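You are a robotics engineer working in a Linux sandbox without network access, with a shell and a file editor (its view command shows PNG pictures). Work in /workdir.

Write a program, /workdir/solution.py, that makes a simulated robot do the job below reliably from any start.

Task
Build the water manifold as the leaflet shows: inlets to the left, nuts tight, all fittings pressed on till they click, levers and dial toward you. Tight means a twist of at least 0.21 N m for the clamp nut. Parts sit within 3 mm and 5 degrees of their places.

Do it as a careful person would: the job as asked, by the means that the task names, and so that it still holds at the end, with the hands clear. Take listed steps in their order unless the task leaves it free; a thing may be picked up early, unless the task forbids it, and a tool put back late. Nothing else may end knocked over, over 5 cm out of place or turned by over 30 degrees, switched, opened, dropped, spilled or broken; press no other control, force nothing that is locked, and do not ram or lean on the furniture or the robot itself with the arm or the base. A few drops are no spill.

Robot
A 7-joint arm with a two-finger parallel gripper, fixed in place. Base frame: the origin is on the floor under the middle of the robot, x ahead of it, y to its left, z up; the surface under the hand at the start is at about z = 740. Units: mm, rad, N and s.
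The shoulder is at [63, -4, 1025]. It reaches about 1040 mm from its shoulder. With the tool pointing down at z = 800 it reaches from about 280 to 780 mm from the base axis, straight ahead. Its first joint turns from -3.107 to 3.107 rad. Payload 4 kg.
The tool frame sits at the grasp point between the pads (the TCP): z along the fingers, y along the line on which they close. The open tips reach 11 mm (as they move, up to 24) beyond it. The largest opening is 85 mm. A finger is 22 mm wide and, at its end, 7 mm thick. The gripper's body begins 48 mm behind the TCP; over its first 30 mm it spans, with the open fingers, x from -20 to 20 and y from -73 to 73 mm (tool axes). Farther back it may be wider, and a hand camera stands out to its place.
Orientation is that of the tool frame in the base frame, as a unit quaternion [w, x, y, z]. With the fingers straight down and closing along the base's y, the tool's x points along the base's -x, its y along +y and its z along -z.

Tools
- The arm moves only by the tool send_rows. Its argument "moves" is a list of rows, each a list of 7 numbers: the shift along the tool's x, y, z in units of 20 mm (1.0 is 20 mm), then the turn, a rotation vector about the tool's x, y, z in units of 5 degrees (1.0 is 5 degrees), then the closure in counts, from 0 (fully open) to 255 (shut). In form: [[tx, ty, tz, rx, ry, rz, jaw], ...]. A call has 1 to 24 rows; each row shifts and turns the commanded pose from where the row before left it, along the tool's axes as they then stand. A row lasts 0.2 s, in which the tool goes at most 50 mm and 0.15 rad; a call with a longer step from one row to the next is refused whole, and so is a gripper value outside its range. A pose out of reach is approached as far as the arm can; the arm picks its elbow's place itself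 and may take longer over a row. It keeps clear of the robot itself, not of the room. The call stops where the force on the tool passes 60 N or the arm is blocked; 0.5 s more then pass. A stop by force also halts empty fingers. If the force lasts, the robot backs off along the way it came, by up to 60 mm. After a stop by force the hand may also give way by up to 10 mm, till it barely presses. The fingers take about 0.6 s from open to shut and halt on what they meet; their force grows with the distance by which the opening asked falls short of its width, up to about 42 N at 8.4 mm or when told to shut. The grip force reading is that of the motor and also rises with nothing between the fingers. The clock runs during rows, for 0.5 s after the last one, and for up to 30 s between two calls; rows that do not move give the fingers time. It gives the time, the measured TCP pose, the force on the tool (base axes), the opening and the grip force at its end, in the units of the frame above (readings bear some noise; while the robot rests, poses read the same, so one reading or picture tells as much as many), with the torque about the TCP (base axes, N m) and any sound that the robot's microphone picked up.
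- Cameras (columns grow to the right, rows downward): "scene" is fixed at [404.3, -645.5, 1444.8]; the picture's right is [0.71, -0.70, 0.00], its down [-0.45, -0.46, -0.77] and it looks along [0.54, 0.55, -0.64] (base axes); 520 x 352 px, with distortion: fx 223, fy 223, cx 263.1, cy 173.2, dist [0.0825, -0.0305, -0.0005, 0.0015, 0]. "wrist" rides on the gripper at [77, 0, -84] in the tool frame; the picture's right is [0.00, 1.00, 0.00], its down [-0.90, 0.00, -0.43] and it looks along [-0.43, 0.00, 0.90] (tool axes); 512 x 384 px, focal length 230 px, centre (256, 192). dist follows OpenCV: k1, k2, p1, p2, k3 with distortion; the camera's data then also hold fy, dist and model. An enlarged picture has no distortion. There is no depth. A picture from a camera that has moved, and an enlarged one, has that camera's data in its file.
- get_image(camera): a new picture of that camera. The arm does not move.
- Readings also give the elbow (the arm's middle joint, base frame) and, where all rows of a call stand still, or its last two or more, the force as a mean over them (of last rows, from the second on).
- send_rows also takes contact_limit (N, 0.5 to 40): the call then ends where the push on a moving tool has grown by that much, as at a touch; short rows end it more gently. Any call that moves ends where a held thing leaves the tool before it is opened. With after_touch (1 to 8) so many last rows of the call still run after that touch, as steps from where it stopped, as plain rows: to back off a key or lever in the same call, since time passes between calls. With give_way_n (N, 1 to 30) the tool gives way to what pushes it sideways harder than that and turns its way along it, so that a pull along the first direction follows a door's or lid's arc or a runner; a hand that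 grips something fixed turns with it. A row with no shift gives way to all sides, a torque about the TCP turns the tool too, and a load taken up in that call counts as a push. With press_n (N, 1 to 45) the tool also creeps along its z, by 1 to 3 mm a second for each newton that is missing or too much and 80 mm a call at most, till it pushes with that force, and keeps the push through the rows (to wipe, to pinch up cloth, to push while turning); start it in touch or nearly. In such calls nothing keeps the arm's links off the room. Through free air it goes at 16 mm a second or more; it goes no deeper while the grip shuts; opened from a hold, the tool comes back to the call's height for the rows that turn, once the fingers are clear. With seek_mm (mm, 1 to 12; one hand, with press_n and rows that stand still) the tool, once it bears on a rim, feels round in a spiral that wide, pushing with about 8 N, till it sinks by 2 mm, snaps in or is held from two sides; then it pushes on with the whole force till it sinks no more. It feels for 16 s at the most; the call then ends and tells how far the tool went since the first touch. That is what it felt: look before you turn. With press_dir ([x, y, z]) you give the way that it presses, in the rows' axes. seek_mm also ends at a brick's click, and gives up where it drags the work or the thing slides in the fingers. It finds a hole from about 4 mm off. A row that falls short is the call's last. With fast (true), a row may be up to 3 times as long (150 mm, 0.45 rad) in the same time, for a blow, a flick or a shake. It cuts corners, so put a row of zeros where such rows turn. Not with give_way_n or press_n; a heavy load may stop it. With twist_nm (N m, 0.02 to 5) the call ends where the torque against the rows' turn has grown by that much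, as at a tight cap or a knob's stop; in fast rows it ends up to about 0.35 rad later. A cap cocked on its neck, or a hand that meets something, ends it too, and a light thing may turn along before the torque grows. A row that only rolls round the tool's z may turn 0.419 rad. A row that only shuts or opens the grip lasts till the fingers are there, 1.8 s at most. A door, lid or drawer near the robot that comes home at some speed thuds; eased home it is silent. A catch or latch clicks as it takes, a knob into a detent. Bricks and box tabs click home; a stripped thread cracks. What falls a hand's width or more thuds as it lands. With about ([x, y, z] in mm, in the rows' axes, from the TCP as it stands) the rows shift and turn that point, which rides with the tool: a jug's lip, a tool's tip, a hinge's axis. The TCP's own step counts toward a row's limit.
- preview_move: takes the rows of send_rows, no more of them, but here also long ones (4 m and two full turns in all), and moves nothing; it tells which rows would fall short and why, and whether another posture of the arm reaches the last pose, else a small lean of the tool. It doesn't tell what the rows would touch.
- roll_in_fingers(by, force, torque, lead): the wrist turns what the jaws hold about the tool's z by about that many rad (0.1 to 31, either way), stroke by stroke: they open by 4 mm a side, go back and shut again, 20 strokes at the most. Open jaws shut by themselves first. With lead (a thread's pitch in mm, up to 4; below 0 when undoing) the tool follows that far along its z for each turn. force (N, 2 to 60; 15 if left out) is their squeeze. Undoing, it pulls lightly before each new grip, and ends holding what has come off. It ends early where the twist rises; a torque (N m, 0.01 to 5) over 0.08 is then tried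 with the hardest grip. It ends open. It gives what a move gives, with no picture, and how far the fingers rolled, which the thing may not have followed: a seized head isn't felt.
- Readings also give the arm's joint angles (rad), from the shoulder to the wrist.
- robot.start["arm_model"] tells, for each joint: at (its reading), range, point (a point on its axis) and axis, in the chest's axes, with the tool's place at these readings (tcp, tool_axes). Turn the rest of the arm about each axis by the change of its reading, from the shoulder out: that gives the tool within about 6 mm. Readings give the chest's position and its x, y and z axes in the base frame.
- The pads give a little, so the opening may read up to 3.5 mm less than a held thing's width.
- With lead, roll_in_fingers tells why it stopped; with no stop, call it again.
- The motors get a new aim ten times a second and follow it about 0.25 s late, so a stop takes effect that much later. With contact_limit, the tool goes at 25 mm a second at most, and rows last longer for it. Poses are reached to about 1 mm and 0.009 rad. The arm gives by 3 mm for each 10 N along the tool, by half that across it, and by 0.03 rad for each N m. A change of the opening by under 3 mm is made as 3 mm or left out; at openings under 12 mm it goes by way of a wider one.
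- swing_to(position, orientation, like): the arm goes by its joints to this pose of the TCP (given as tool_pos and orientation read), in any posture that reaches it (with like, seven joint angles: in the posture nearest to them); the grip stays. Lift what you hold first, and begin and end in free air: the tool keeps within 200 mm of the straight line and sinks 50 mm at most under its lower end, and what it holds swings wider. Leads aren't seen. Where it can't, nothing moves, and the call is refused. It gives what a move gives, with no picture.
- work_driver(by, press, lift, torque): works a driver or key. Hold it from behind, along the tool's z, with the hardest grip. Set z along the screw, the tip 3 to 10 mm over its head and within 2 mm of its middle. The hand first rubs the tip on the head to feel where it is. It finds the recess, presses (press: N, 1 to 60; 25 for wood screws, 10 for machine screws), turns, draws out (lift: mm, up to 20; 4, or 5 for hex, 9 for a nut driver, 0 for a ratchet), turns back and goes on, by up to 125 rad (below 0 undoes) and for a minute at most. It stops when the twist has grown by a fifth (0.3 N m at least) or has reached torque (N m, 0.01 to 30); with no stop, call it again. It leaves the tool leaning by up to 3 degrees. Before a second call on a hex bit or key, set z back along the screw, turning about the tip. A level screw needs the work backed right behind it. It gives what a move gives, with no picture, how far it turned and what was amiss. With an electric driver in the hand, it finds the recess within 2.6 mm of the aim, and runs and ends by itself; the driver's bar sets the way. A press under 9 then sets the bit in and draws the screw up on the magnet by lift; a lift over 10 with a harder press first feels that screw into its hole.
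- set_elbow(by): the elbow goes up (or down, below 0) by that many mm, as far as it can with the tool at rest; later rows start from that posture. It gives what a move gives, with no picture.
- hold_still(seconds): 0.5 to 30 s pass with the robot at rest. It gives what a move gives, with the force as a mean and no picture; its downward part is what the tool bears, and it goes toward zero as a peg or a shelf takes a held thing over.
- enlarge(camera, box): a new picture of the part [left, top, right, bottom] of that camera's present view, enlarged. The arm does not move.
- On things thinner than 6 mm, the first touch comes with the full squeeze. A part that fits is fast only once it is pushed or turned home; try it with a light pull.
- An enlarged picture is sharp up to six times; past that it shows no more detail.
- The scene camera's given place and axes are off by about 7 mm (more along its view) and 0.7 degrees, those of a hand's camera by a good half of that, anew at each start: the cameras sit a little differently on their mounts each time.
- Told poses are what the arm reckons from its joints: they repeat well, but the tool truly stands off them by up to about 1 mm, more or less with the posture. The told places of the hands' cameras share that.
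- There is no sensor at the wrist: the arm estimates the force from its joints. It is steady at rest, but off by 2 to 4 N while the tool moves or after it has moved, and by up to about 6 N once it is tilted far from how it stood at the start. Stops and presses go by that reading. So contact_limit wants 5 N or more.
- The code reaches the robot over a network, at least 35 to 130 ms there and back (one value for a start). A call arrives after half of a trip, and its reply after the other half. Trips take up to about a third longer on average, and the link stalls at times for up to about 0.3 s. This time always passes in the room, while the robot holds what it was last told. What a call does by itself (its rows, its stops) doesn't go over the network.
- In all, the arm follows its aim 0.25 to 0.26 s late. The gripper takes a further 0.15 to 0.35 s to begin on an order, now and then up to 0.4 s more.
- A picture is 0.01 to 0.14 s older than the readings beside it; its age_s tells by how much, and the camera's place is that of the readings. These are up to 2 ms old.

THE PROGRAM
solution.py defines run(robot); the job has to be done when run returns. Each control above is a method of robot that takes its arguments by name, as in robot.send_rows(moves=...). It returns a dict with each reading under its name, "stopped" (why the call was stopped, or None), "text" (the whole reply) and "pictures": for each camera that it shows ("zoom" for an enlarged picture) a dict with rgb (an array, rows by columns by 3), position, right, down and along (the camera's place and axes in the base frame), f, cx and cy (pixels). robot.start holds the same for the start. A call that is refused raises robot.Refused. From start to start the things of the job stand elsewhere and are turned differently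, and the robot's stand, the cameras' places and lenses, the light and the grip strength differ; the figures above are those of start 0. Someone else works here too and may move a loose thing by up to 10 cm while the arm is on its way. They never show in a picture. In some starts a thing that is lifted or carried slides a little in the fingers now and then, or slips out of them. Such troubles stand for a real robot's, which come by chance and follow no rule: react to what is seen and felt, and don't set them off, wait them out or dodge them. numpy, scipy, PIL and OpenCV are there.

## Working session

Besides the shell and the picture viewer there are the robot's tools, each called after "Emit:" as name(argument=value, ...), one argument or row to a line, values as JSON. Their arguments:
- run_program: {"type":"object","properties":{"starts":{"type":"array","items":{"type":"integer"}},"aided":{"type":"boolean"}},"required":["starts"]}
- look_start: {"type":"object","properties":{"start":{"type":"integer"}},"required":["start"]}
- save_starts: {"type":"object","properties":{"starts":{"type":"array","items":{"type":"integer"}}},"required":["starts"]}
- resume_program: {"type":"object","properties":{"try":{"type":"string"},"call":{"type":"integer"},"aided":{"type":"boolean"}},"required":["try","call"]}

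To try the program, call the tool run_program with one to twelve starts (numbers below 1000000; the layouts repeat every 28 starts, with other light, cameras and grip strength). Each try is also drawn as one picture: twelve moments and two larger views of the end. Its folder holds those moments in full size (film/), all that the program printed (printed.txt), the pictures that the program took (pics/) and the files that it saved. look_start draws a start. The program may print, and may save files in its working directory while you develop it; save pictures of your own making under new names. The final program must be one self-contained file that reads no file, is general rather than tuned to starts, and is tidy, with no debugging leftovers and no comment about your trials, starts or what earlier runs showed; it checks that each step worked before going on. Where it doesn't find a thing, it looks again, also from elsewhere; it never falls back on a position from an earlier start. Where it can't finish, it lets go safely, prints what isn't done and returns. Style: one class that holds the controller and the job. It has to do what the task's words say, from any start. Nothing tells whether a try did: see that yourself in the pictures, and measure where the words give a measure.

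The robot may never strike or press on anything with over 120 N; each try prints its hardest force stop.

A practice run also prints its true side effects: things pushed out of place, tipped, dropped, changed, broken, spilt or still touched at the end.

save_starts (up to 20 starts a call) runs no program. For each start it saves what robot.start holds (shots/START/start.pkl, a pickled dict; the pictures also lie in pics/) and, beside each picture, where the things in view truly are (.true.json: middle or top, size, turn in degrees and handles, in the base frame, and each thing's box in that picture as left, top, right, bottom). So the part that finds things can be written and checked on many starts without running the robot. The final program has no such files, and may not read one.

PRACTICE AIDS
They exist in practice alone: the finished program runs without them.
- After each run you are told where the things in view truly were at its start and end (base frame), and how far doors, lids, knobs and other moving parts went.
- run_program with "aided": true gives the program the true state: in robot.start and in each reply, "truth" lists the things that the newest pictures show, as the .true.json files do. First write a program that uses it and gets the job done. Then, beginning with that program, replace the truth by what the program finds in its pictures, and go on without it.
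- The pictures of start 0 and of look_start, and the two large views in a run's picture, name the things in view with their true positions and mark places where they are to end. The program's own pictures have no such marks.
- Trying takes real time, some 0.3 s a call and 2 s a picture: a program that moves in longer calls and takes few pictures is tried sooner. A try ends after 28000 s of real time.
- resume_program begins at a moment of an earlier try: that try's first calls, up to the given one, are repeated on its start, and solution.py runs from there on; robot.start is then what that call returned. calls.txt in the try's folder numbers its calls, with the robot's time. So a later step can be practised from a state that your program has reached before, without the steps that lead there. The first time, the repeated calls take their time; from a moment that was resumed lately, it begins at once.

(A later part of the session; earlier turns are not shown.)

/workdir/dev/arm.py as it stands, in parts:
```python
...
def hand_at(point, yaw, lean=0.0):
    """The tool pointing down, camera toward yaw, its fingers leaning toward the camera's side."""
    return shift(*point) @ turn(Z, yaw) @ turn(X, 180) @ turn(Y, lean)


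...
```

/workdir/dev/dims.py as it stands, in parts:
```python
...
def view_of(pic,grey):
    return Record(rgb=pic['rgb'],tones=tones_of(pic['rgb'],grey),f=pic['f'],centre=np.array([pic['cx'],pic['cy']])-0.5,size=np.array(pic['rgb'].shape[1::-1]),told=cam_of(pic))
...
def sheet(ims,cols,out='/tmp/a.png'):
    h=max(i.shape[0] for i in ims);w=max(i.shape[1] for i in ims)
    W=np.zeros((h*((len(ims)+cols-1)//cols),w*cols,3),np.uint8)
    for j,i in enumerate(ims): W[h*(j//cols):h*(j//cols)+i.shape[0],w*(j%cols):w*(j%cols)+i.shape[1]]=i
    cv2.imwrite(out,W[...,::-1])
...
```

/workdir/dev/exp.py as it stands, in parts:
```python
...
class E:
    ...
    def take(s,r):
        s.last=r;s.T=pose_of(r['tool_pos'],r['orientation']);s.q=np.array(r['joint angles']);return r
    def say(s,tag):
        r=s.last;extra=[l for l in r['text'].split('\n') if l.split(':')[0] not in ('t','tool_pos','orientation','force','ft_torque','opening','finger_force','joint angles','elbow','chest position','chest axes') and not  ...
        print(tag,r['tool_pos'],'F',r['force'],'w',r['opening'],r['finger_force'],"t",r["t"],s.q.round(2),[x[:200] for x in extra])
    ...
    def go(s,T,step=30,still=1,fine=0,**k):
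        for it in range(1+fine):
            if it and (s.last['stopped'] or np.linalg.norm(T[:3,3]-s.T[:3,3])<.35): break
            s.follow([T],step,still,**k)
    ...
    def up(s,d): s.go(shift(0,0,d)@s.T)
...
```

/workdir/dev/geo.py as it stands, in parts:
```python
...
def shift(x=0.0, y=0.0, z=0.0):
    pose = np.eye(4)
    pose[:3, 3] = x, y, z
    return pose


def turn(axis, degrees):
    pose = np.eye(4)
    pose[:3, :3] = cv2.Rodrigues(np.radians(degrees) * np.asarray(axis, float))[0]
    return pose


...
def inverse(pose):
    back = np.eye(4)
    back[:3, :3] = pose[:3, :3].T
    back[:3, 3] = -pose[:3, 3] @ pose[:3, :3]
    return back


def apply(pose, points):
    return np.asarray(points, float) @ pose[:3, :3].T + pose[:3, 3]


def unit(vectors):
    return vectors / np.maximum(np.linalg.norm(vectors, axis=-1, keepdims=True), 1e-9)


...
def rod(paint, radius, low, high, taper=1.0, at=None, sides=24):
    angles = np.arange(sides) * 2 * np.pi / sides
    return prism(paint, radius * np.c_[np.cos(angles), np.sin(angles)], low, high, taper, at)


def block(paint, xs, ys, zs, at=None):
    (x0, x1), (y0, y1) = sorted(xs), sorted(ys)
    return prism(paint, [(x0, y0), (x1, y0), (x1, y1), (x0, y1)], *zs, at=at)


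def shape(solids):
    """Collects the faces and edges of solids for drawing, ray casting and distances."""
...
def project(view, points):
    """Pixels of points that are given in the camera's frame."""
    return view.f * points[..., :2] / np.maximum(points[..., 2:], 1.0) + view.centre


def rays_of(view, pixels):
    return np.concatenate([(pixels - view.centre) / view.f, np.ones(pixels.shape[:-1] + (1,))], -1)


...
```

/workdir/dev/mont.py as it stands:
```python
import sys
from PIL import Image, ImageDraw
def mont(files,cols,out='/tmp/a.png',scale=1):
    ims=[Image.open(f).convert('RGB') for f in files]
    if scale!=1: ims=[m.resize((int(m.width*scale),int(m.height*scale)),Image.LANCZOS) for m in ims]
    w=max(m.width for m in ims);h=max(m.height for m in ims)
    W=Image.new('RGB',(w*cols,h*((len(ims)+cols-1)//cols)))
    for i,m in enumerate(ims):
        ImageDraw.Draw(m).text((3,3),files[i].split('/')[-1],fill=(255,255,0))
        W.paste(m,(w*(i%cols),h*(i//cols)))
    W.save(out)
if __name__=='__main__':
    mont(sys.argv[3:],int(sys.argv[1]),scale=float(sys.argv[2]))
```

Emit:
resume_program(
  try="016_start0",
  call=205,
  aided=true,
)

```text
start 0: the program ran to its end; ended at 656 s after 198 calls; force stops 0; side effects: none; picture: runs/019_start0/film.png
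truly, at the start (base frame, mm): red manifold bar middle [625.0, 53.0, 762.0], turned -90.0 degrees; blue manifold bar middle [568.0, 53.0, 762.0], turned -90.0 degrees; clamp strap middle [578.0, 359.0, 745.0], turned -48.0 degrees; clamp strap middle [577.0, -201.0, 745.0], turned -177.0 degrees; red push-fit valve middle [453.0, 433.0, 751.0], turned -12.0 degrees; red push-fit valve middle [683.0, 542.0, 751.0], turned -56.0 degrees; white stop cap middle [321.0, 275.0, 753.0], turned -38.0 degrees; red push-fit valve middle [712.0, 467.0, 751.0], turned 0.0 degrees; red push-fit valve middle [675.0, 138.0, 751.0], turned -178.0 degrees; white stop cap middle [320.0, 154.0, 753.0], turned -30.0 degrees; blue push-fit valve middle [457.0, -201.0, 751.0], turned 180.0 degrees; blue push-fit valve middle [693.0, -18.0, 751.0], turned -100.0 degrees; blue push-fit valve middle [364.0, -73.0, 751.0], turned -8.0 degrees; pressure gauge middle [371.0, -135.0, 751.0], turned 8.0 degrees; blue push-fit valve middle [477.0, -382.0, 751.0], turned -92.0 degrees; blue push-fit valve middle [448.0, -139.0, 753.0], turned -98.0 degrees
truly, at the end (base frame, mm): red manifold bar middle [500.0, 62.0, 786.0], turned -90.0 degrees; blue manifold bar middle [421.0, 63.0, 787.0], turned -90.0 degrees; clamp strap middle [578.0, 359.0, 745.0], turned -48.0 degrees; clamp strap middle [460.0, -99.0, 795.0], turned 180.0 degrees; red push-fit valve middle [469.0, 381.0, 751.0], turned -106.0 degrees; white stop cap middle [321.0, 275.0, 753.0], turned -38.0 degrees; red push-fit valve middle [712.0, 467.0, 751.0], turned 0.0 degrees; red push-fit valve middle [675.0, 138.0, 751.0], turned -178.0 degrees; white stop cap middle [320.0, 154.0, 753.0], turned -30.0 degrees; blue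 push-fit valve middle [457.0, -201.0, 751.0], turned 180.0 degrees; blue push-fit valve middle [693.0, -18.0, 751.0], turned -100.0 degrees; blue push-fit valve middle [364.0, -73.0, 751.0], turned -8.0 degrees; pressure gauge middle [371.0, -135.0, 751.0], turned 8.0 degrees; blue push-fit valve middle [477.0, -382.0, 751.0], turned -92.0 degrees; blue push-fit valve middle [448.0, -139.0, 753.0], turned -98.0 degrees; clamp nut middle [381.0, 410.0, 749.0], turned 65.0 degrees
STOP [499.5, 290.0, 803.9] F [-0.3, 1.7, 0.6] w 13.7 41.9 t 437.5 [ 0.82  0.8   0.41  1.55 -0.38  0.87 -0.28] ["stopped in row 7: the force on the tool changed by as much as was asked; the commanded pose now lies on the row's line, as far along as the tool got"]
barb 1 13.7 -1.4(-0.6):0,0 1.6(0.5):0,0 2.9(-0.1):0,1 3.8(-0.1):-1,3 4.3(-0.1):-1,6 4.8(-0.0):-2,8 5.5(0.1):-2,11 9.9(-0.2):0,6 9.9(-0.2):-2,10 10.3(-0.2):-2,13 10.8(0.6):-3,15 11.1(0.7):-2,19 11.4(0.5):-1,21 11.8(0.5):-1,24 12.4(0.3):0,27 12.9(0.5):-1,30 [([495.0, 115.0, 826.0], -90.0, 1)]
STOP [500.5, 290.3, 803.3] F [0.0, 0.8, 0.8] w 13.7 41.7 t 479.3 [ 0.82  0.81  0.41  1.53 -0.38  0.89 -0.28] ["stopped in row 7: the force on the tool changed by as much as was asked; the commanded pose now lies on the row's line, as far along as the tool got"]
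body 0 24.9 -0.4(-0.4):0,1 -0.2(0.0):-1,4 -0.2(0.1):-2,7 -0.1(0.5):-3,11 -0.1(0.5):-4,15 -0.1(1.0):-3,18 1.1(2.3):-2,20 2.4(4.1):0,20 3.5(5.0):2,21 7.2(3.5):0,18 7.2(3.5):-2,23 7.2(3.5):-3,27 7.2(3.6):-4,31 [([504.0, 115.0, 833.0], -89.0, 22)]
STOP [500.2, 289.8, 783.0] F [-0.9, 4.1, 0.5] w 24.9 41.7 t 517.9 [ 0.8   0.83  0.39  1.56 -0.39  0.83 -0.26] ["stopped in row 6: the force on the tool changed by as much as was asked; the commanded pose now lies on the row's line, as far along as the tool got"]
body 1 0.0 -0.6(-0.9):0,0 1.7(0.9):0,0 3.6(-0.1):0,1 6.0(-0.3):0,1 8.0(-0.2):0,1 10.0(0.4):-1,2 11.1(-0.5):-1,2 13.2(0.2):-1,2 []
lever 0 0.0 -0.9(-0.6):-1,0 0.9(-0.7):-1,0 3.2(-0.1):0,0 5.1(-0.1):0,0 7.1(-0.2):0,1 8.2(-0.2):0,1 10.4(0.1):0,1 12.5(0.1):0,0 14.6(0.2):0,1 []
lever 1 0.0 -1.2(0.0):0,0 1.0(0.1):0,0 3.3(0.0):0,0 5.2(-0.1):0,0 7.2(0.0):0,1 9.1(-0.2):0,1 11.3(-0.2):0,1 12.6(-0.2):-1,1 15.0(0.0):-1,1 []
barb 1 0.0 -1.0(0.2):0,0 -0.1(0.1):0,0 2.1(-0.1):0,0 4.5(-0.4):0,0 6.6(0.3):0,0 8.5(-0.3):1,0 10.5(0.4):0,0 12.9(0.2):1,0 14.6(0.6):0,0 []
```

```bash
cd /workdir; cat > dev/e5.py <<'E'
def tr(e):
    r=e.r.enlarge(camera='wrist',box=[171,150,341,277]);return [(t['centre'],t['yaw'],t['tilt']) for t in r['truth'] if 'red p' in t['name'] and abs(t['centre'][0]-480)<40 and abs(t['centre'][1]-100)<60]
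def push(e,T,feedback):
    e.go(shift(0,0,6)@T);e.go(shift(0,0,1)@T,fine=3);f0=np.array(e.last['force']);out=[]
    for i in range(20):
        f=np.array(e.last['force'])-f0;d=np.r_[(T[:2,3]-e.T[:2,3])*.7+.2*f[:2],0]*feedback+[0,0,-2]
        r=e.take(e.r.send_rows(moves=[[*(e.T[:3,:3].T@d/20),0,0,0,255],[0]*6+[255]]));f=np.array(r['force'])-f0
        out.append('%.1f:%d'%(T[2,3]-e.T[2,3],round(f[2])))
        if f[2]>17 or T[2,3]-e.T[2,3]>13: break
    print(' '.join(out),tr(e));e.go(shift(0,0,6)@T,step=4)
def run(robot):
    e=E(robot);e.jaw=255;e.up(10);Q=shift(500.3,115.3,809);g=hand_at((0,0,41+24.5-2.7),0)
    for yaw in (-7,-15,-22,-30,8,15,30,0):
        print(yaw,end=' ');push(e,Q@turn(Z,yaw)@g,1)
E
cat dev/geo.py dev/arm.py dev/exp.py dev/e5.py > solution.py
```

```text
(no output)
```

Emit:
resume_program(
  try="016_start0",
  call=205,
  aided=true,
)

```text
start 0: the program ran to its end; ended at 563 s after 136 calls; force stops 0; side effects: mf hot0 is still touched; picture: runs/020_start0/film.png
truly, at the start (base frame, mm): red manifold bar middle [625.0, 53.0, 762.0], turned -90.0 degrees; blue manifold bar middle [568.0, 53.0, 762.0], turned -90.0 degrees; clamp strap middle [578.0, 359.0, 745.0], turned -48.0 degrees; clamp strap middle [577.0, -201.0, 745.0], turned -177.0 degrees; red push-fit valve middle [453.0, 433.0, 751.0], turned -12.0 degrees; red push-fit valve middle [683.0, 542.0, 751.0], turned -56.0 degrees; white stop cap middle [321.0, 275.0, 753.0], turned -38.0 degrees; red push-fit valve middle [712.0, 467.0, 751.0], turned 0.0 degrees; red push-fit valve middle [675.0, 138.0, 751.0], turned -178.0 degrees; white stop cap middle [320.0, 154.0, 753.0], turned -30.0 degrees; blue push-fit valve middle [457.0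, -201.0, 751.0], turned 180.0 degrees; blue push-fit valve middle [693.0, -18.0, 751.0], turned -100.0 degrees; blue push-fit valve middle [364.0, -73.0, 751.0], turned -8.0 degrees; pressure gauge middle [371.0, -135.0, 751.0], turned 8.0 degrees; blue push-fit valve middle [477.0, -382.0, 751.0], turned -92.0 degrees; blue push-fit valve middle [448.0, -139.0, 753.0], turned -98.0 degrees
truly, at the end (base frame, mm): red manifold bar middle [500.0, 62.0, 787.0], turned -90.0 degrees; blue manifold bar middle [421.0, 63.0, 787.0], turned -90.0 degrees; clamp strap middle [578.0, 359.0, 745.0], turned -48.0 degrees; clamp strap middle [460.0, -100.0, 795.0], turned 180.0 degrees; red push-fit valve middle [493.0, 115.0, 832.0], turned -90.0 degrees; red push-fit valve middle [683.0, 542.0, 751.0], turned -56.0 degrees; white stop cap middle [321.0, 275.0, 753.0], turned -38.0 degrees; red push-fit valve middle [712.0, 467.0, 751.0], turned 0.0 degrees; red push-fit valve middle [675.0, 138.0, 751.0], turned -178.0 degrees; white stop cap middle [320.0, 154.0, 753.0], turned -30.0 degrees; blue push-fit valve middle [457.0, -201.0, 751.0], turned 180.0 degrees; blue push-fit valve middle [693.0, -18.0, 751.0], turned -100.0 degrees; blue push-fit valve middle [364.0, -73.0, 751.0], turned -8.0 degrees; pressure gauge middle [371.0, -135.0, 751.0], turned 8.0 degrees; blue push-fit valve middle [477.0, -382.0, 751.0], turned -92.0 degrees; blue push-fit valve middle [448.0, -139.0, 753.0], turned -98.0 degrees
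-7 0.6:0 2.4:1 3.3:5 3.8:6 4.4:9 4.8:11 9.3:7 9.3:10 9.4:14 9.8:17 10.5:20 [([495.0, 116.0, 827.0], -97.0, 1)]
-15 0.9:1 2.8:1 3.4:4 3.9:6 4.4:8 5.3:11 9.2:8 9.4:10 10.0:13 10.2:16 10.5:19 [([494.0, 117.0, 827.0], -105.0, 1)]
-22 1.1:1 3.1:1 3.6:4 4.1:7 4.8:10 5.2:12 9.4:7 9.6:10 10.0:14 10.4:17 [([494.0, 118.0, 827.0], -112.0, 1)]
-30 1.1:0 2.9:1 3.6:3 4.5:6 4.8:9 5.5:12 9.9:8 9.9:11 10.3:15 10.8:18 [([495.0, 118.0, 827.0], -120.0, 1)]
8 1.4:0 2.6:0 3.7:3 4.3:6 4.9:9 5.4:12 9.6:6 9.7:10 10.1:13 10.4:15 10.7:19 [([494.0, 115.0, 827.0], -82.0, 1)]
15 1.6:0 3.1:1 3.6:3 4.4:6 5.0:8 5.7:11 9.8:6 9.9:9 10.3:12 10.5:16 10.7:19 [([494.0, 114.0, 827.0], -75.0, 1)]
30 1.0:0 2.9:0 3.8:2 4.5:6 5.0:8 5.5:11 9.8:5 10.0:10 10.1:11 10.7:15 11.2:18 [([495.0, 112.0, 827.0], -60.0, 1)]
0 0.3:0 2.7:0 3.8:3 4.4:6 4.9:8 5.3:10 9.8:5 10.0:9 10.2:11 10.5:14 10.9:18 [([494.0, 115.0, 827.0], -90.0, 1)]
```

```bash
cd /workdir
cat > dev/e5.py <<'E'
def tr(e):
    r=e.r.enlarge(camera='wrist',box=[171,150,341,277]);return [(t['centre'],t['yaw'],t['tilt']) for t in r['truth'] if 'red p' in t['name'] and abs(t['centre'][0]-480)<40 and abs(t['centre'][1]-100)<60]
def push(e,T,most,deep,fresh=True):
    if fresh: e.go(shift(0,0,6)@T);e.go(shift(0,0,1)@T,fine=3);e.f0=np.array(e.last['force'])
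    out=[];f0=e.f0
    for i in range(20):
        f=np.array(e.last['force'])-f0;d=np.r_[(T[:2,3]-e.T[:2,3])*.7+.2*f[:2],0]+[0,0,-2.5]
        r=e.take(e.r.send_rows(moves=[[*(e.T[:3,:3].T@d/20),0,0,0,255],[0]*6+[255]]));f=np.array(r['force'])-f0
        out.append('%.1f:%d%s'%(T[2,3]-e.T[2,3],round(f[2]),'!' if 'heard' in r['text'] else ''))
        if f[2]>most or T[2,3]-e.T[2,3]>deep: break
    print(' '.join(out),tr(e))
def run(robot):
    e=E(robot);e.jaw=255;e.up(10);Q=shift(500.3,115.3,809);g=hand_at((0,0,41+24.5-2.7),0);T=Q@g
    def wig(axis,a):
        v=np.zeros(6);v[3+axis]=a/5
        r=e.take(robot.send_rows(moves=[list(k*v)+[255] for k in (.5,.5,0,-.5,-.5,-.5,-.5,0,.5,.5,0)],about=[0,0,56]))
        print('xyz'[axis],a,'%.1f'%(T[2,3]-e.T[2,3]),np.round(r['force']-e.f0),np.round(r['ft_torque'],2),'HEARD' if 'heard' in r['text'] else '',tr(e))
    push(e,T,17,13)
    for axis,a in ((0,2),(1,2),(2,3),(2,6),(2,10),(0,4),(1,4)): wig(axis,a)
    push(e,T,28,14,False)
    for axis,a in ((0,2),(1,2),(2,3),(2,6),(2,10)): wig(axis,a)
    push(e,T,40,24,False)
    e.go(shift(0,0,0)@e.T);e.say('relax')
    for a in (10,-20,10):
        e.take(robot.send_rows(moves=[[0,0,0,0,0,a/10,255]]*2+[[0]*6+[255]]));print(a,e.last['ft_torque'],tr(e))
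E
cat dev/geo.py dev/arm.py dev/exp.py dev/e5.py > solution.py
```

```text
(no output)
```

Emit:
resume_program(
  try="016_start0",
  call=205,
  aided=true,
)

```text
start 0: the program ran to its end; ended at 488 s after 53 calls; force stops 0; side effects: mf hot0 is still touched; picture: runs/021_start0/film.png
truly, at the start (base frame, mm): red manifold bar middle [625.0, 53.0, 762.0], turned -90.0 degrees; blue manifold bar middle [568.0, 53.0, 762.0], turned -90.0 degrees; clamp strap middle [578.0, 359.0, 745.0], turned -48.0 degrees; clamp strap middle [577.0, -201.0, 745.0], turned -177.0 degrees; red push-fit valve middle [453.0, 433.0, 751.0], turned -12.0 degrees; red push-fit valve middle [683.0, 542.0, 751.0], turned -56.0 degrees; white stop cap middle [321.0, 275.0, 753.0], turned -38.0 degrees; red push-fit valve middle [712.0, 467.0, 751.0], turned 0.0 degrees; red push-fit valve middle [675.0, 138.0, 751.0], turned -178.0 degrees; white stop cap middle [320.0, 154.0, 753.0], turned -30.0 degrees; blue push-fit valve middle [457.0, -201.0, 751.0], turned 180.0 degrees; blue push-fit valve middle [693.0, -18.0, 751.0], turned -100.0 degrees; blue push-fit valve middle [364.0, -73.0, 751.0], turned -8.0 degrees; pressure gauge middle [371.0, -135.0, 751.0], turned 8.0 degrees; blue push-fit valve middle [477.0, -382.0, 751.0], turned -92.0 degrees; blue push-fit valve middle [448.0, -139.0, 753.0], turned -98.0 degrees
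truly, at the end (base frame, mm): red manifold bar middle [501.0, 62.0, 786.0], turned -90.0 degrees; blue manifold bar middle [421.0, 63.0, 787.0], turned -90.0 degrees; clamp strap middle [578.0, 359.0, 745.0], turned -48.0 degrees; clamp strap middle [460.0, -100.0, 795.0], turned 180.0 degrees; red push-fit valve middle [494.0, 115.0, 822.0], turned -89.0 degrees; red push-fit valve middle [683.0, 542.0, 751.0], turned -56.0 degrees; white stop cap middle [321.0, 275.0, 753.0], turned -38.0 degrees; red push-fit valve middle [712.0, 467.0, 751.0], turned 0.0 degrees; red push-fit valve middle [675.0, 138.0, 751.0], turned -178.0 degrees; white stop cap middle [320.0, 154.0, 753.0], turned -30.0 degrees; blue push-fit valve middle [457.0, -201.0, 751.0], turned 180.0 degrees; blue push-fit valve middle [693.0, -18.0, 751.0], turned -100.0 degrees; blue push-fit valve middle [364.0, -73.0, 751.0], turned -8.0 degrees; pressure gauge middle [371.0, -135.0, 751.0], turned 8.0 degrees; blue push-fit valve middle [477.0, -382.0, 751.0], turned -92.0 degrees; blue push-fit valve middle [448.0, -139.0, 753.0], turned -98.0 degrees
1.6:0 2.9:3 3.3:5 4.3:10 5.1:13 9.3:10 9.5:14 9.7:17 [([494.0, 115.0, 827.0], -90.0, 0)]
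x 2 10.8 [ 0. -1. 13.] [-0.37 -0.03  0.05]  [([494.0, 115.0, 827.0], -90.0, 1)]
y 2 11.1 [ 0. -0. 14.] [-0.26 -0.13  0.06]  [([494.0, 115.0, 826.0], -90.0, 0)]
z 3 11.3 [ 0.  0. 13.] [-0.33 -0.21  0.14]  [([494.0, 115.0, 826.0], -89.0, 1)]
z 6 11.3 [-1.  0. 13.] [-0.31 -0.2   0.11]  [([494.0, 115.0, 826.0], -89.0, 1)]
z 10 11.3 [ 1.  0. 14.] [-0.3   0.13  0.23]  [([494.0, 115.0, 826.0], -90.0, 1)]
x 4 11.4 [ 1.  1. 11.] [-0.57 -0.07 -0.02]  [([494.0, 115.0, 826.0], -90.0, 1)]
y 4 11.5 [-0. -1. 11.] [-0.05 -0.13 -0.04]  [([494.0, 115.0, 826.0], -90.0, 1)]
11.5:18 11.6:21 12.1:26 12.6:29 [([495.0, 115.0, 826.0], -90.0, 1)]
x 2 16.8 [ 1.  1. 21.] [-0.31  0.01  0.08] HEARD [([494.0, 115.0, 822.0], -90.0, 0)]
y 2 16.7 [ 3.  1. 22.] [-0.32  0.13  0.08]  [([494.0, 115.0, 822.0], -90.0, 0)]
z 3 16.8 [ 3.  1. 22.] [-0.25  0.01  0.31]  [([494.0, 115.0, 822.0], -89.0, 0)]
z 6 16.7 [ 2.  1. 21.] [-0.47  0.07  0.27]  [([494.0, 115.0, 822.0], -89.0, 0)]
z 10 16.8 [ 2. -0. 21.] [-0.3  -0.1   0.38]  [([494.0, 115.0, 822.0], -89.0, 0)]
16.8:28 16.8:31 16.8:37 16.8:41 [([494.0, 115.0, 822.0], -90.0, 0)]
relax [500.5, 115.1, 855.0] F [-3.7, -0.8, 41.9] w 13.7 41.7 t 483.8 [ 0.56  0.59  0.46  1.78 -0.34  0.84  0.06] ['mean force: [-3.63, -0.71, 41.8]']
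10 [-0.18, 0.19, 0.35] [([494.0, 116.0, 822.0], -99.0, 0)]
-20 [-0.42, 0.32, 0.09] [([494.0, 114.0, 822.0], -80.0, 0)]
10 [-0.68, -0.15, 0.29] [([494.0, 115.0, 822.0], -89.0, 0)]
```

```bash
cd /workdir
python3 dev/mont.py 5 0.62 $(ls runs/011_start11/pics/*wrist*.png | tail -5) $(ls runs/011_start5/pics/*wrist*.png | tail -5) $(ls runs/011_start19/pics/*wrist*.png | tail -5) $(ls runs/011_start1/pics/*zoom*.png | tail -8 | head -5); python3 -c "
import pickle;print({k:round(float(v),1) for k,v in pickle.load(open('/tmp/P.pkl','rb')).items()})"
```

```text
{'bx': 75.3, 'by': 180.0, 'bz': 10.2, 'br': 150.1, 'w': 9.9, 'l': 69.6, 'fl': 23.1, 'm': 25.9, 'ms': 42.8, 'mt': 24.1, 'h': 45.5, 'h2': 45.6, 'sr': 3.9, 'st': 75.2, 'o': 54.1, 'ot': 55.9, 'os': 41.4, 'pr': 2.7, 'pt': 58.8, 'px': 62.0, 'scr': 3.6, 'sx': 66.1, 'sy': 171.1, 'x': 461.3, 'y': 50.5, 'z': 740.4, 'a': -0.0, 'm0': 0.6, 'm1': -2.7, 'm2': -2.7, 'm3': -0.3, 'm4': 0.3, 'm5': 0.3}
```

View /tmp/a.png

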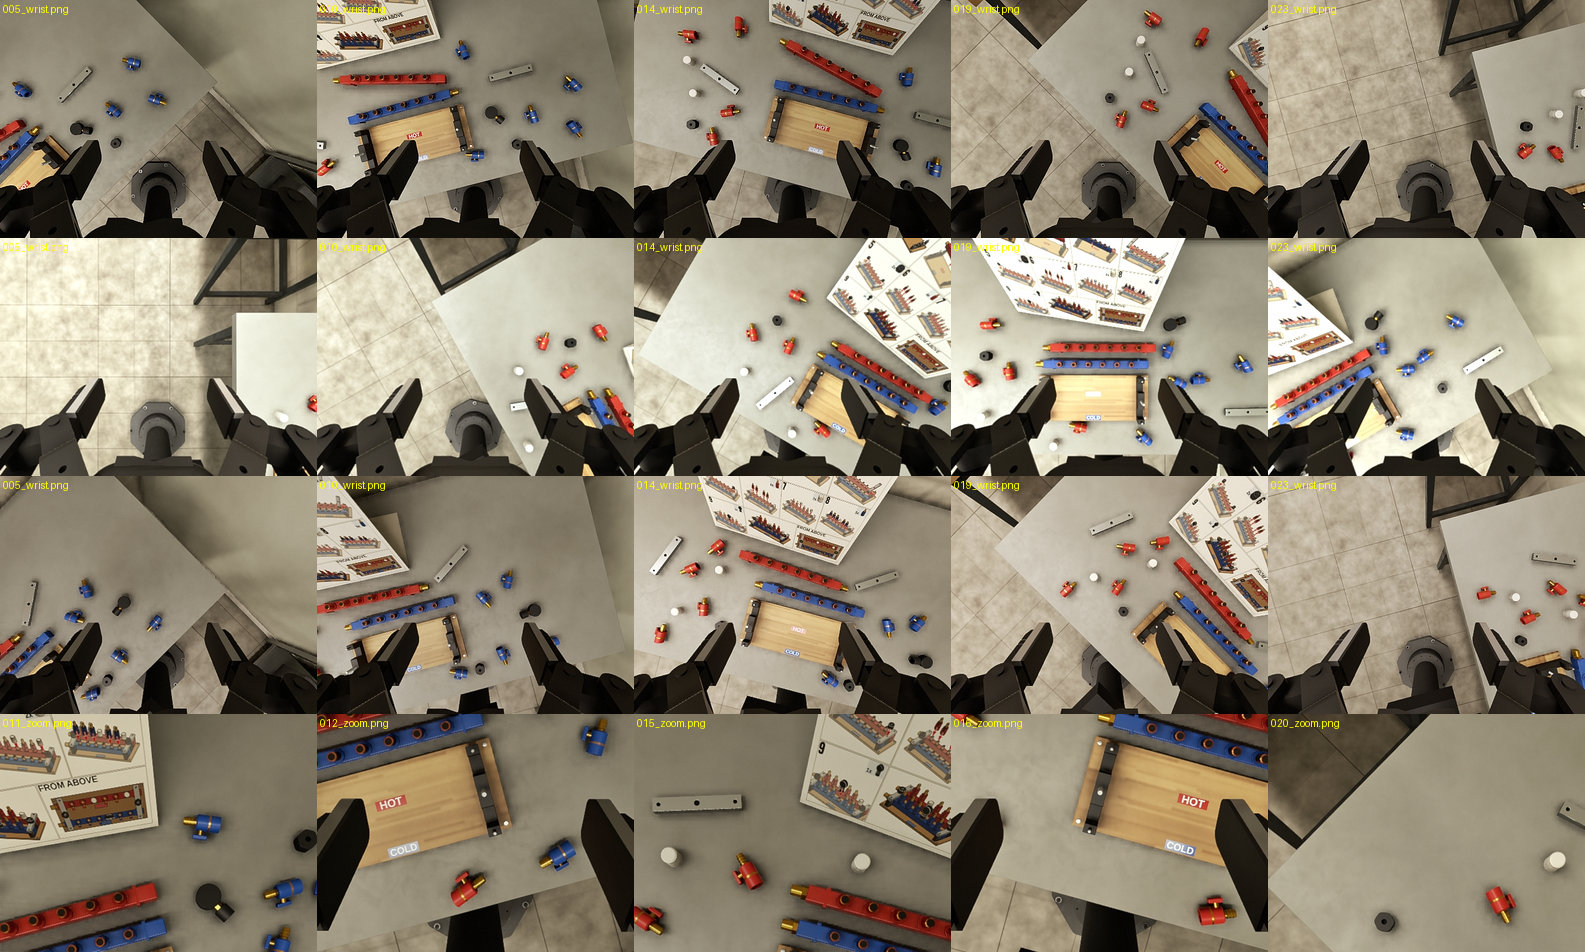

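```bash
cd /workdir; cat > dev/d3.py <<'E'
import json
from dims import *
def load(f):
    j=json.load(open(f+'.json'));j={k:(np.array(v) if isinstance(v,list) else v) for k,v in j.items()};j['rgb']=cv2.imread(f+'.png')[...,::-1].copy();return j
def wire(im,view,form,T,col=(0,255,0),k=1):
    e=project(view,apply(T,form.ends))
    for a,b in e: cv2.line(im,tuple(((a+.5)*k).astype(int)),tuple(((b+.5)*k).astype(int)),col,1,cv2.LINE_AA)
if __name__=='__main__':
    log=pickle.load(open('runs/013_start0/log.pkl','rb'))[:3]
    H=shape([block('black',(-92,-50),(-22,22),(-112,-62)),block('black',(50,97),(-22,22),(-112,-62)),rod('black',47,-310,-75,sides=8),block('white',(40,85),(-48,48),(-175,-138)),block('black',(-20,20),(-73,73),(-100,-45))])
    ims=[]
    for l in log:
        v=view_of(l['pic'],np.array([150,146,132.]));im=cv2.resize(v.rgb,None,fx=1.5,fy=1.5);wire(im,v,H,inverse(v.told)@l['T'],k=1.5);ims.append(im[:,100:680])
    for f in ('runs/005_start0/pics/005_wrist','runs/005_start0/pics/002_wrist','runs/011_start5/pics/023_wrist'): ims.append(load(f)['rgb'])
    sheet(ims,3)
E
python3 dev/d3.py; cat runs/005_start0/pics/005_wrist.json
```

```text
{"position": [526.7, 23.3, 1074.8], "right": [-0.0019, 1.0, 0.0034], "down": [0.2519, -0.0028, 0.9678], "along": [0.9678, 0.0027, -0.2519], "f": 230.4, "cx": 256.0, "cy": 192.0, "age_s": 0.036}
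```

View /tmp/a.png

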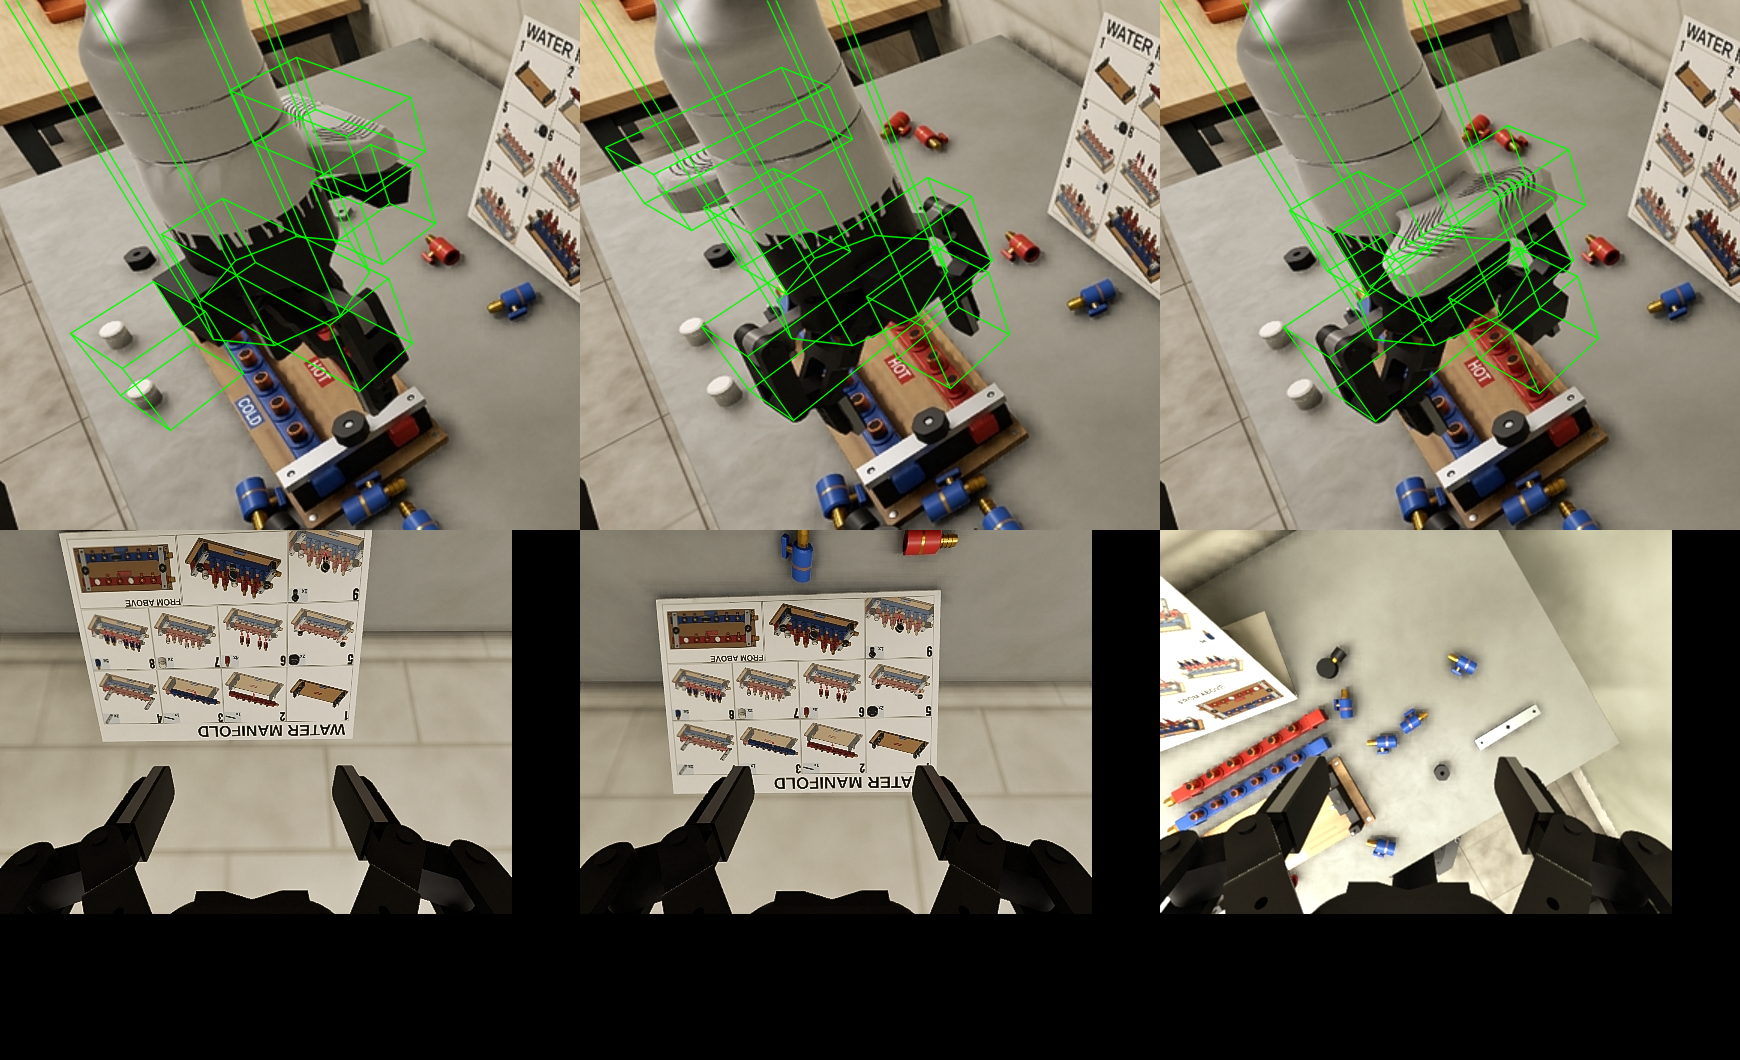

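```bash
cd /workdir; cat > /tmp/t.py <<'E'
import sys;sys.path.insert(0,'dev')
from d3 import *
g=np.array([150,146,132.])
a=view_of(load('runs/005_start0/pics/002_wrist'),g);b=view_of(load('runs/005_start0/pics/005_wrist'),g)
def ray(v,p): return v.told[:3,3],unit(v.told[:3,:3]@rays_of(v,np.array(p,float)))
def tri(*rs):
    A=sum(np.eye(3)-np.outer(d,d) for o,d in rs);return np.linalg.solve(A,sum((np.eye(3)-np.outer(d,d))@o for o,d in rs))
for p in ((77,70),(361,60)):
    o,d=ray(a,p);print((o+d*(740-o[2])/d[2]).round())
print(tri(ray(a,(93,264)),ray(b,(103,211))).round(),tri(ray(a,(358,262)),ray(b,(352,208))).round(),a.told[:3,3])
log=pickle.load(open('runs/013_start0/log.pkl','rb'))[:3]
H=shape([block('black',(-68,-35),(-20,20),(-128,-92)),block('black',(-14,14),(-14,14),(-30,-2),at=shift(77,0,-84)@turn(Y,-25.5)),block('white',(40,80),(-46,46),(-165,-138))])
ims=[]
for l in log:
    v=view_of(l['pic'],g);im=cv2.resize((255*(v.rgb/255.)**.5).astype('u1'),None,fx=2.4,fy=2.4,interpolation=cv2.INTER_CUBIC);wire(im,v,H,inverse(v.told)@l['T'],k=2.4);ims.append(im[120:720,280:880])
sheet(ims,3)
E
python3 /tmp/t.py
```

```text
[ 773. -247.  740.]
[755. 182. 740.]
[ 893. -220. 1011.] [ 870.  172. 1011.] [ 527.3   25.8 1055.6]
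```

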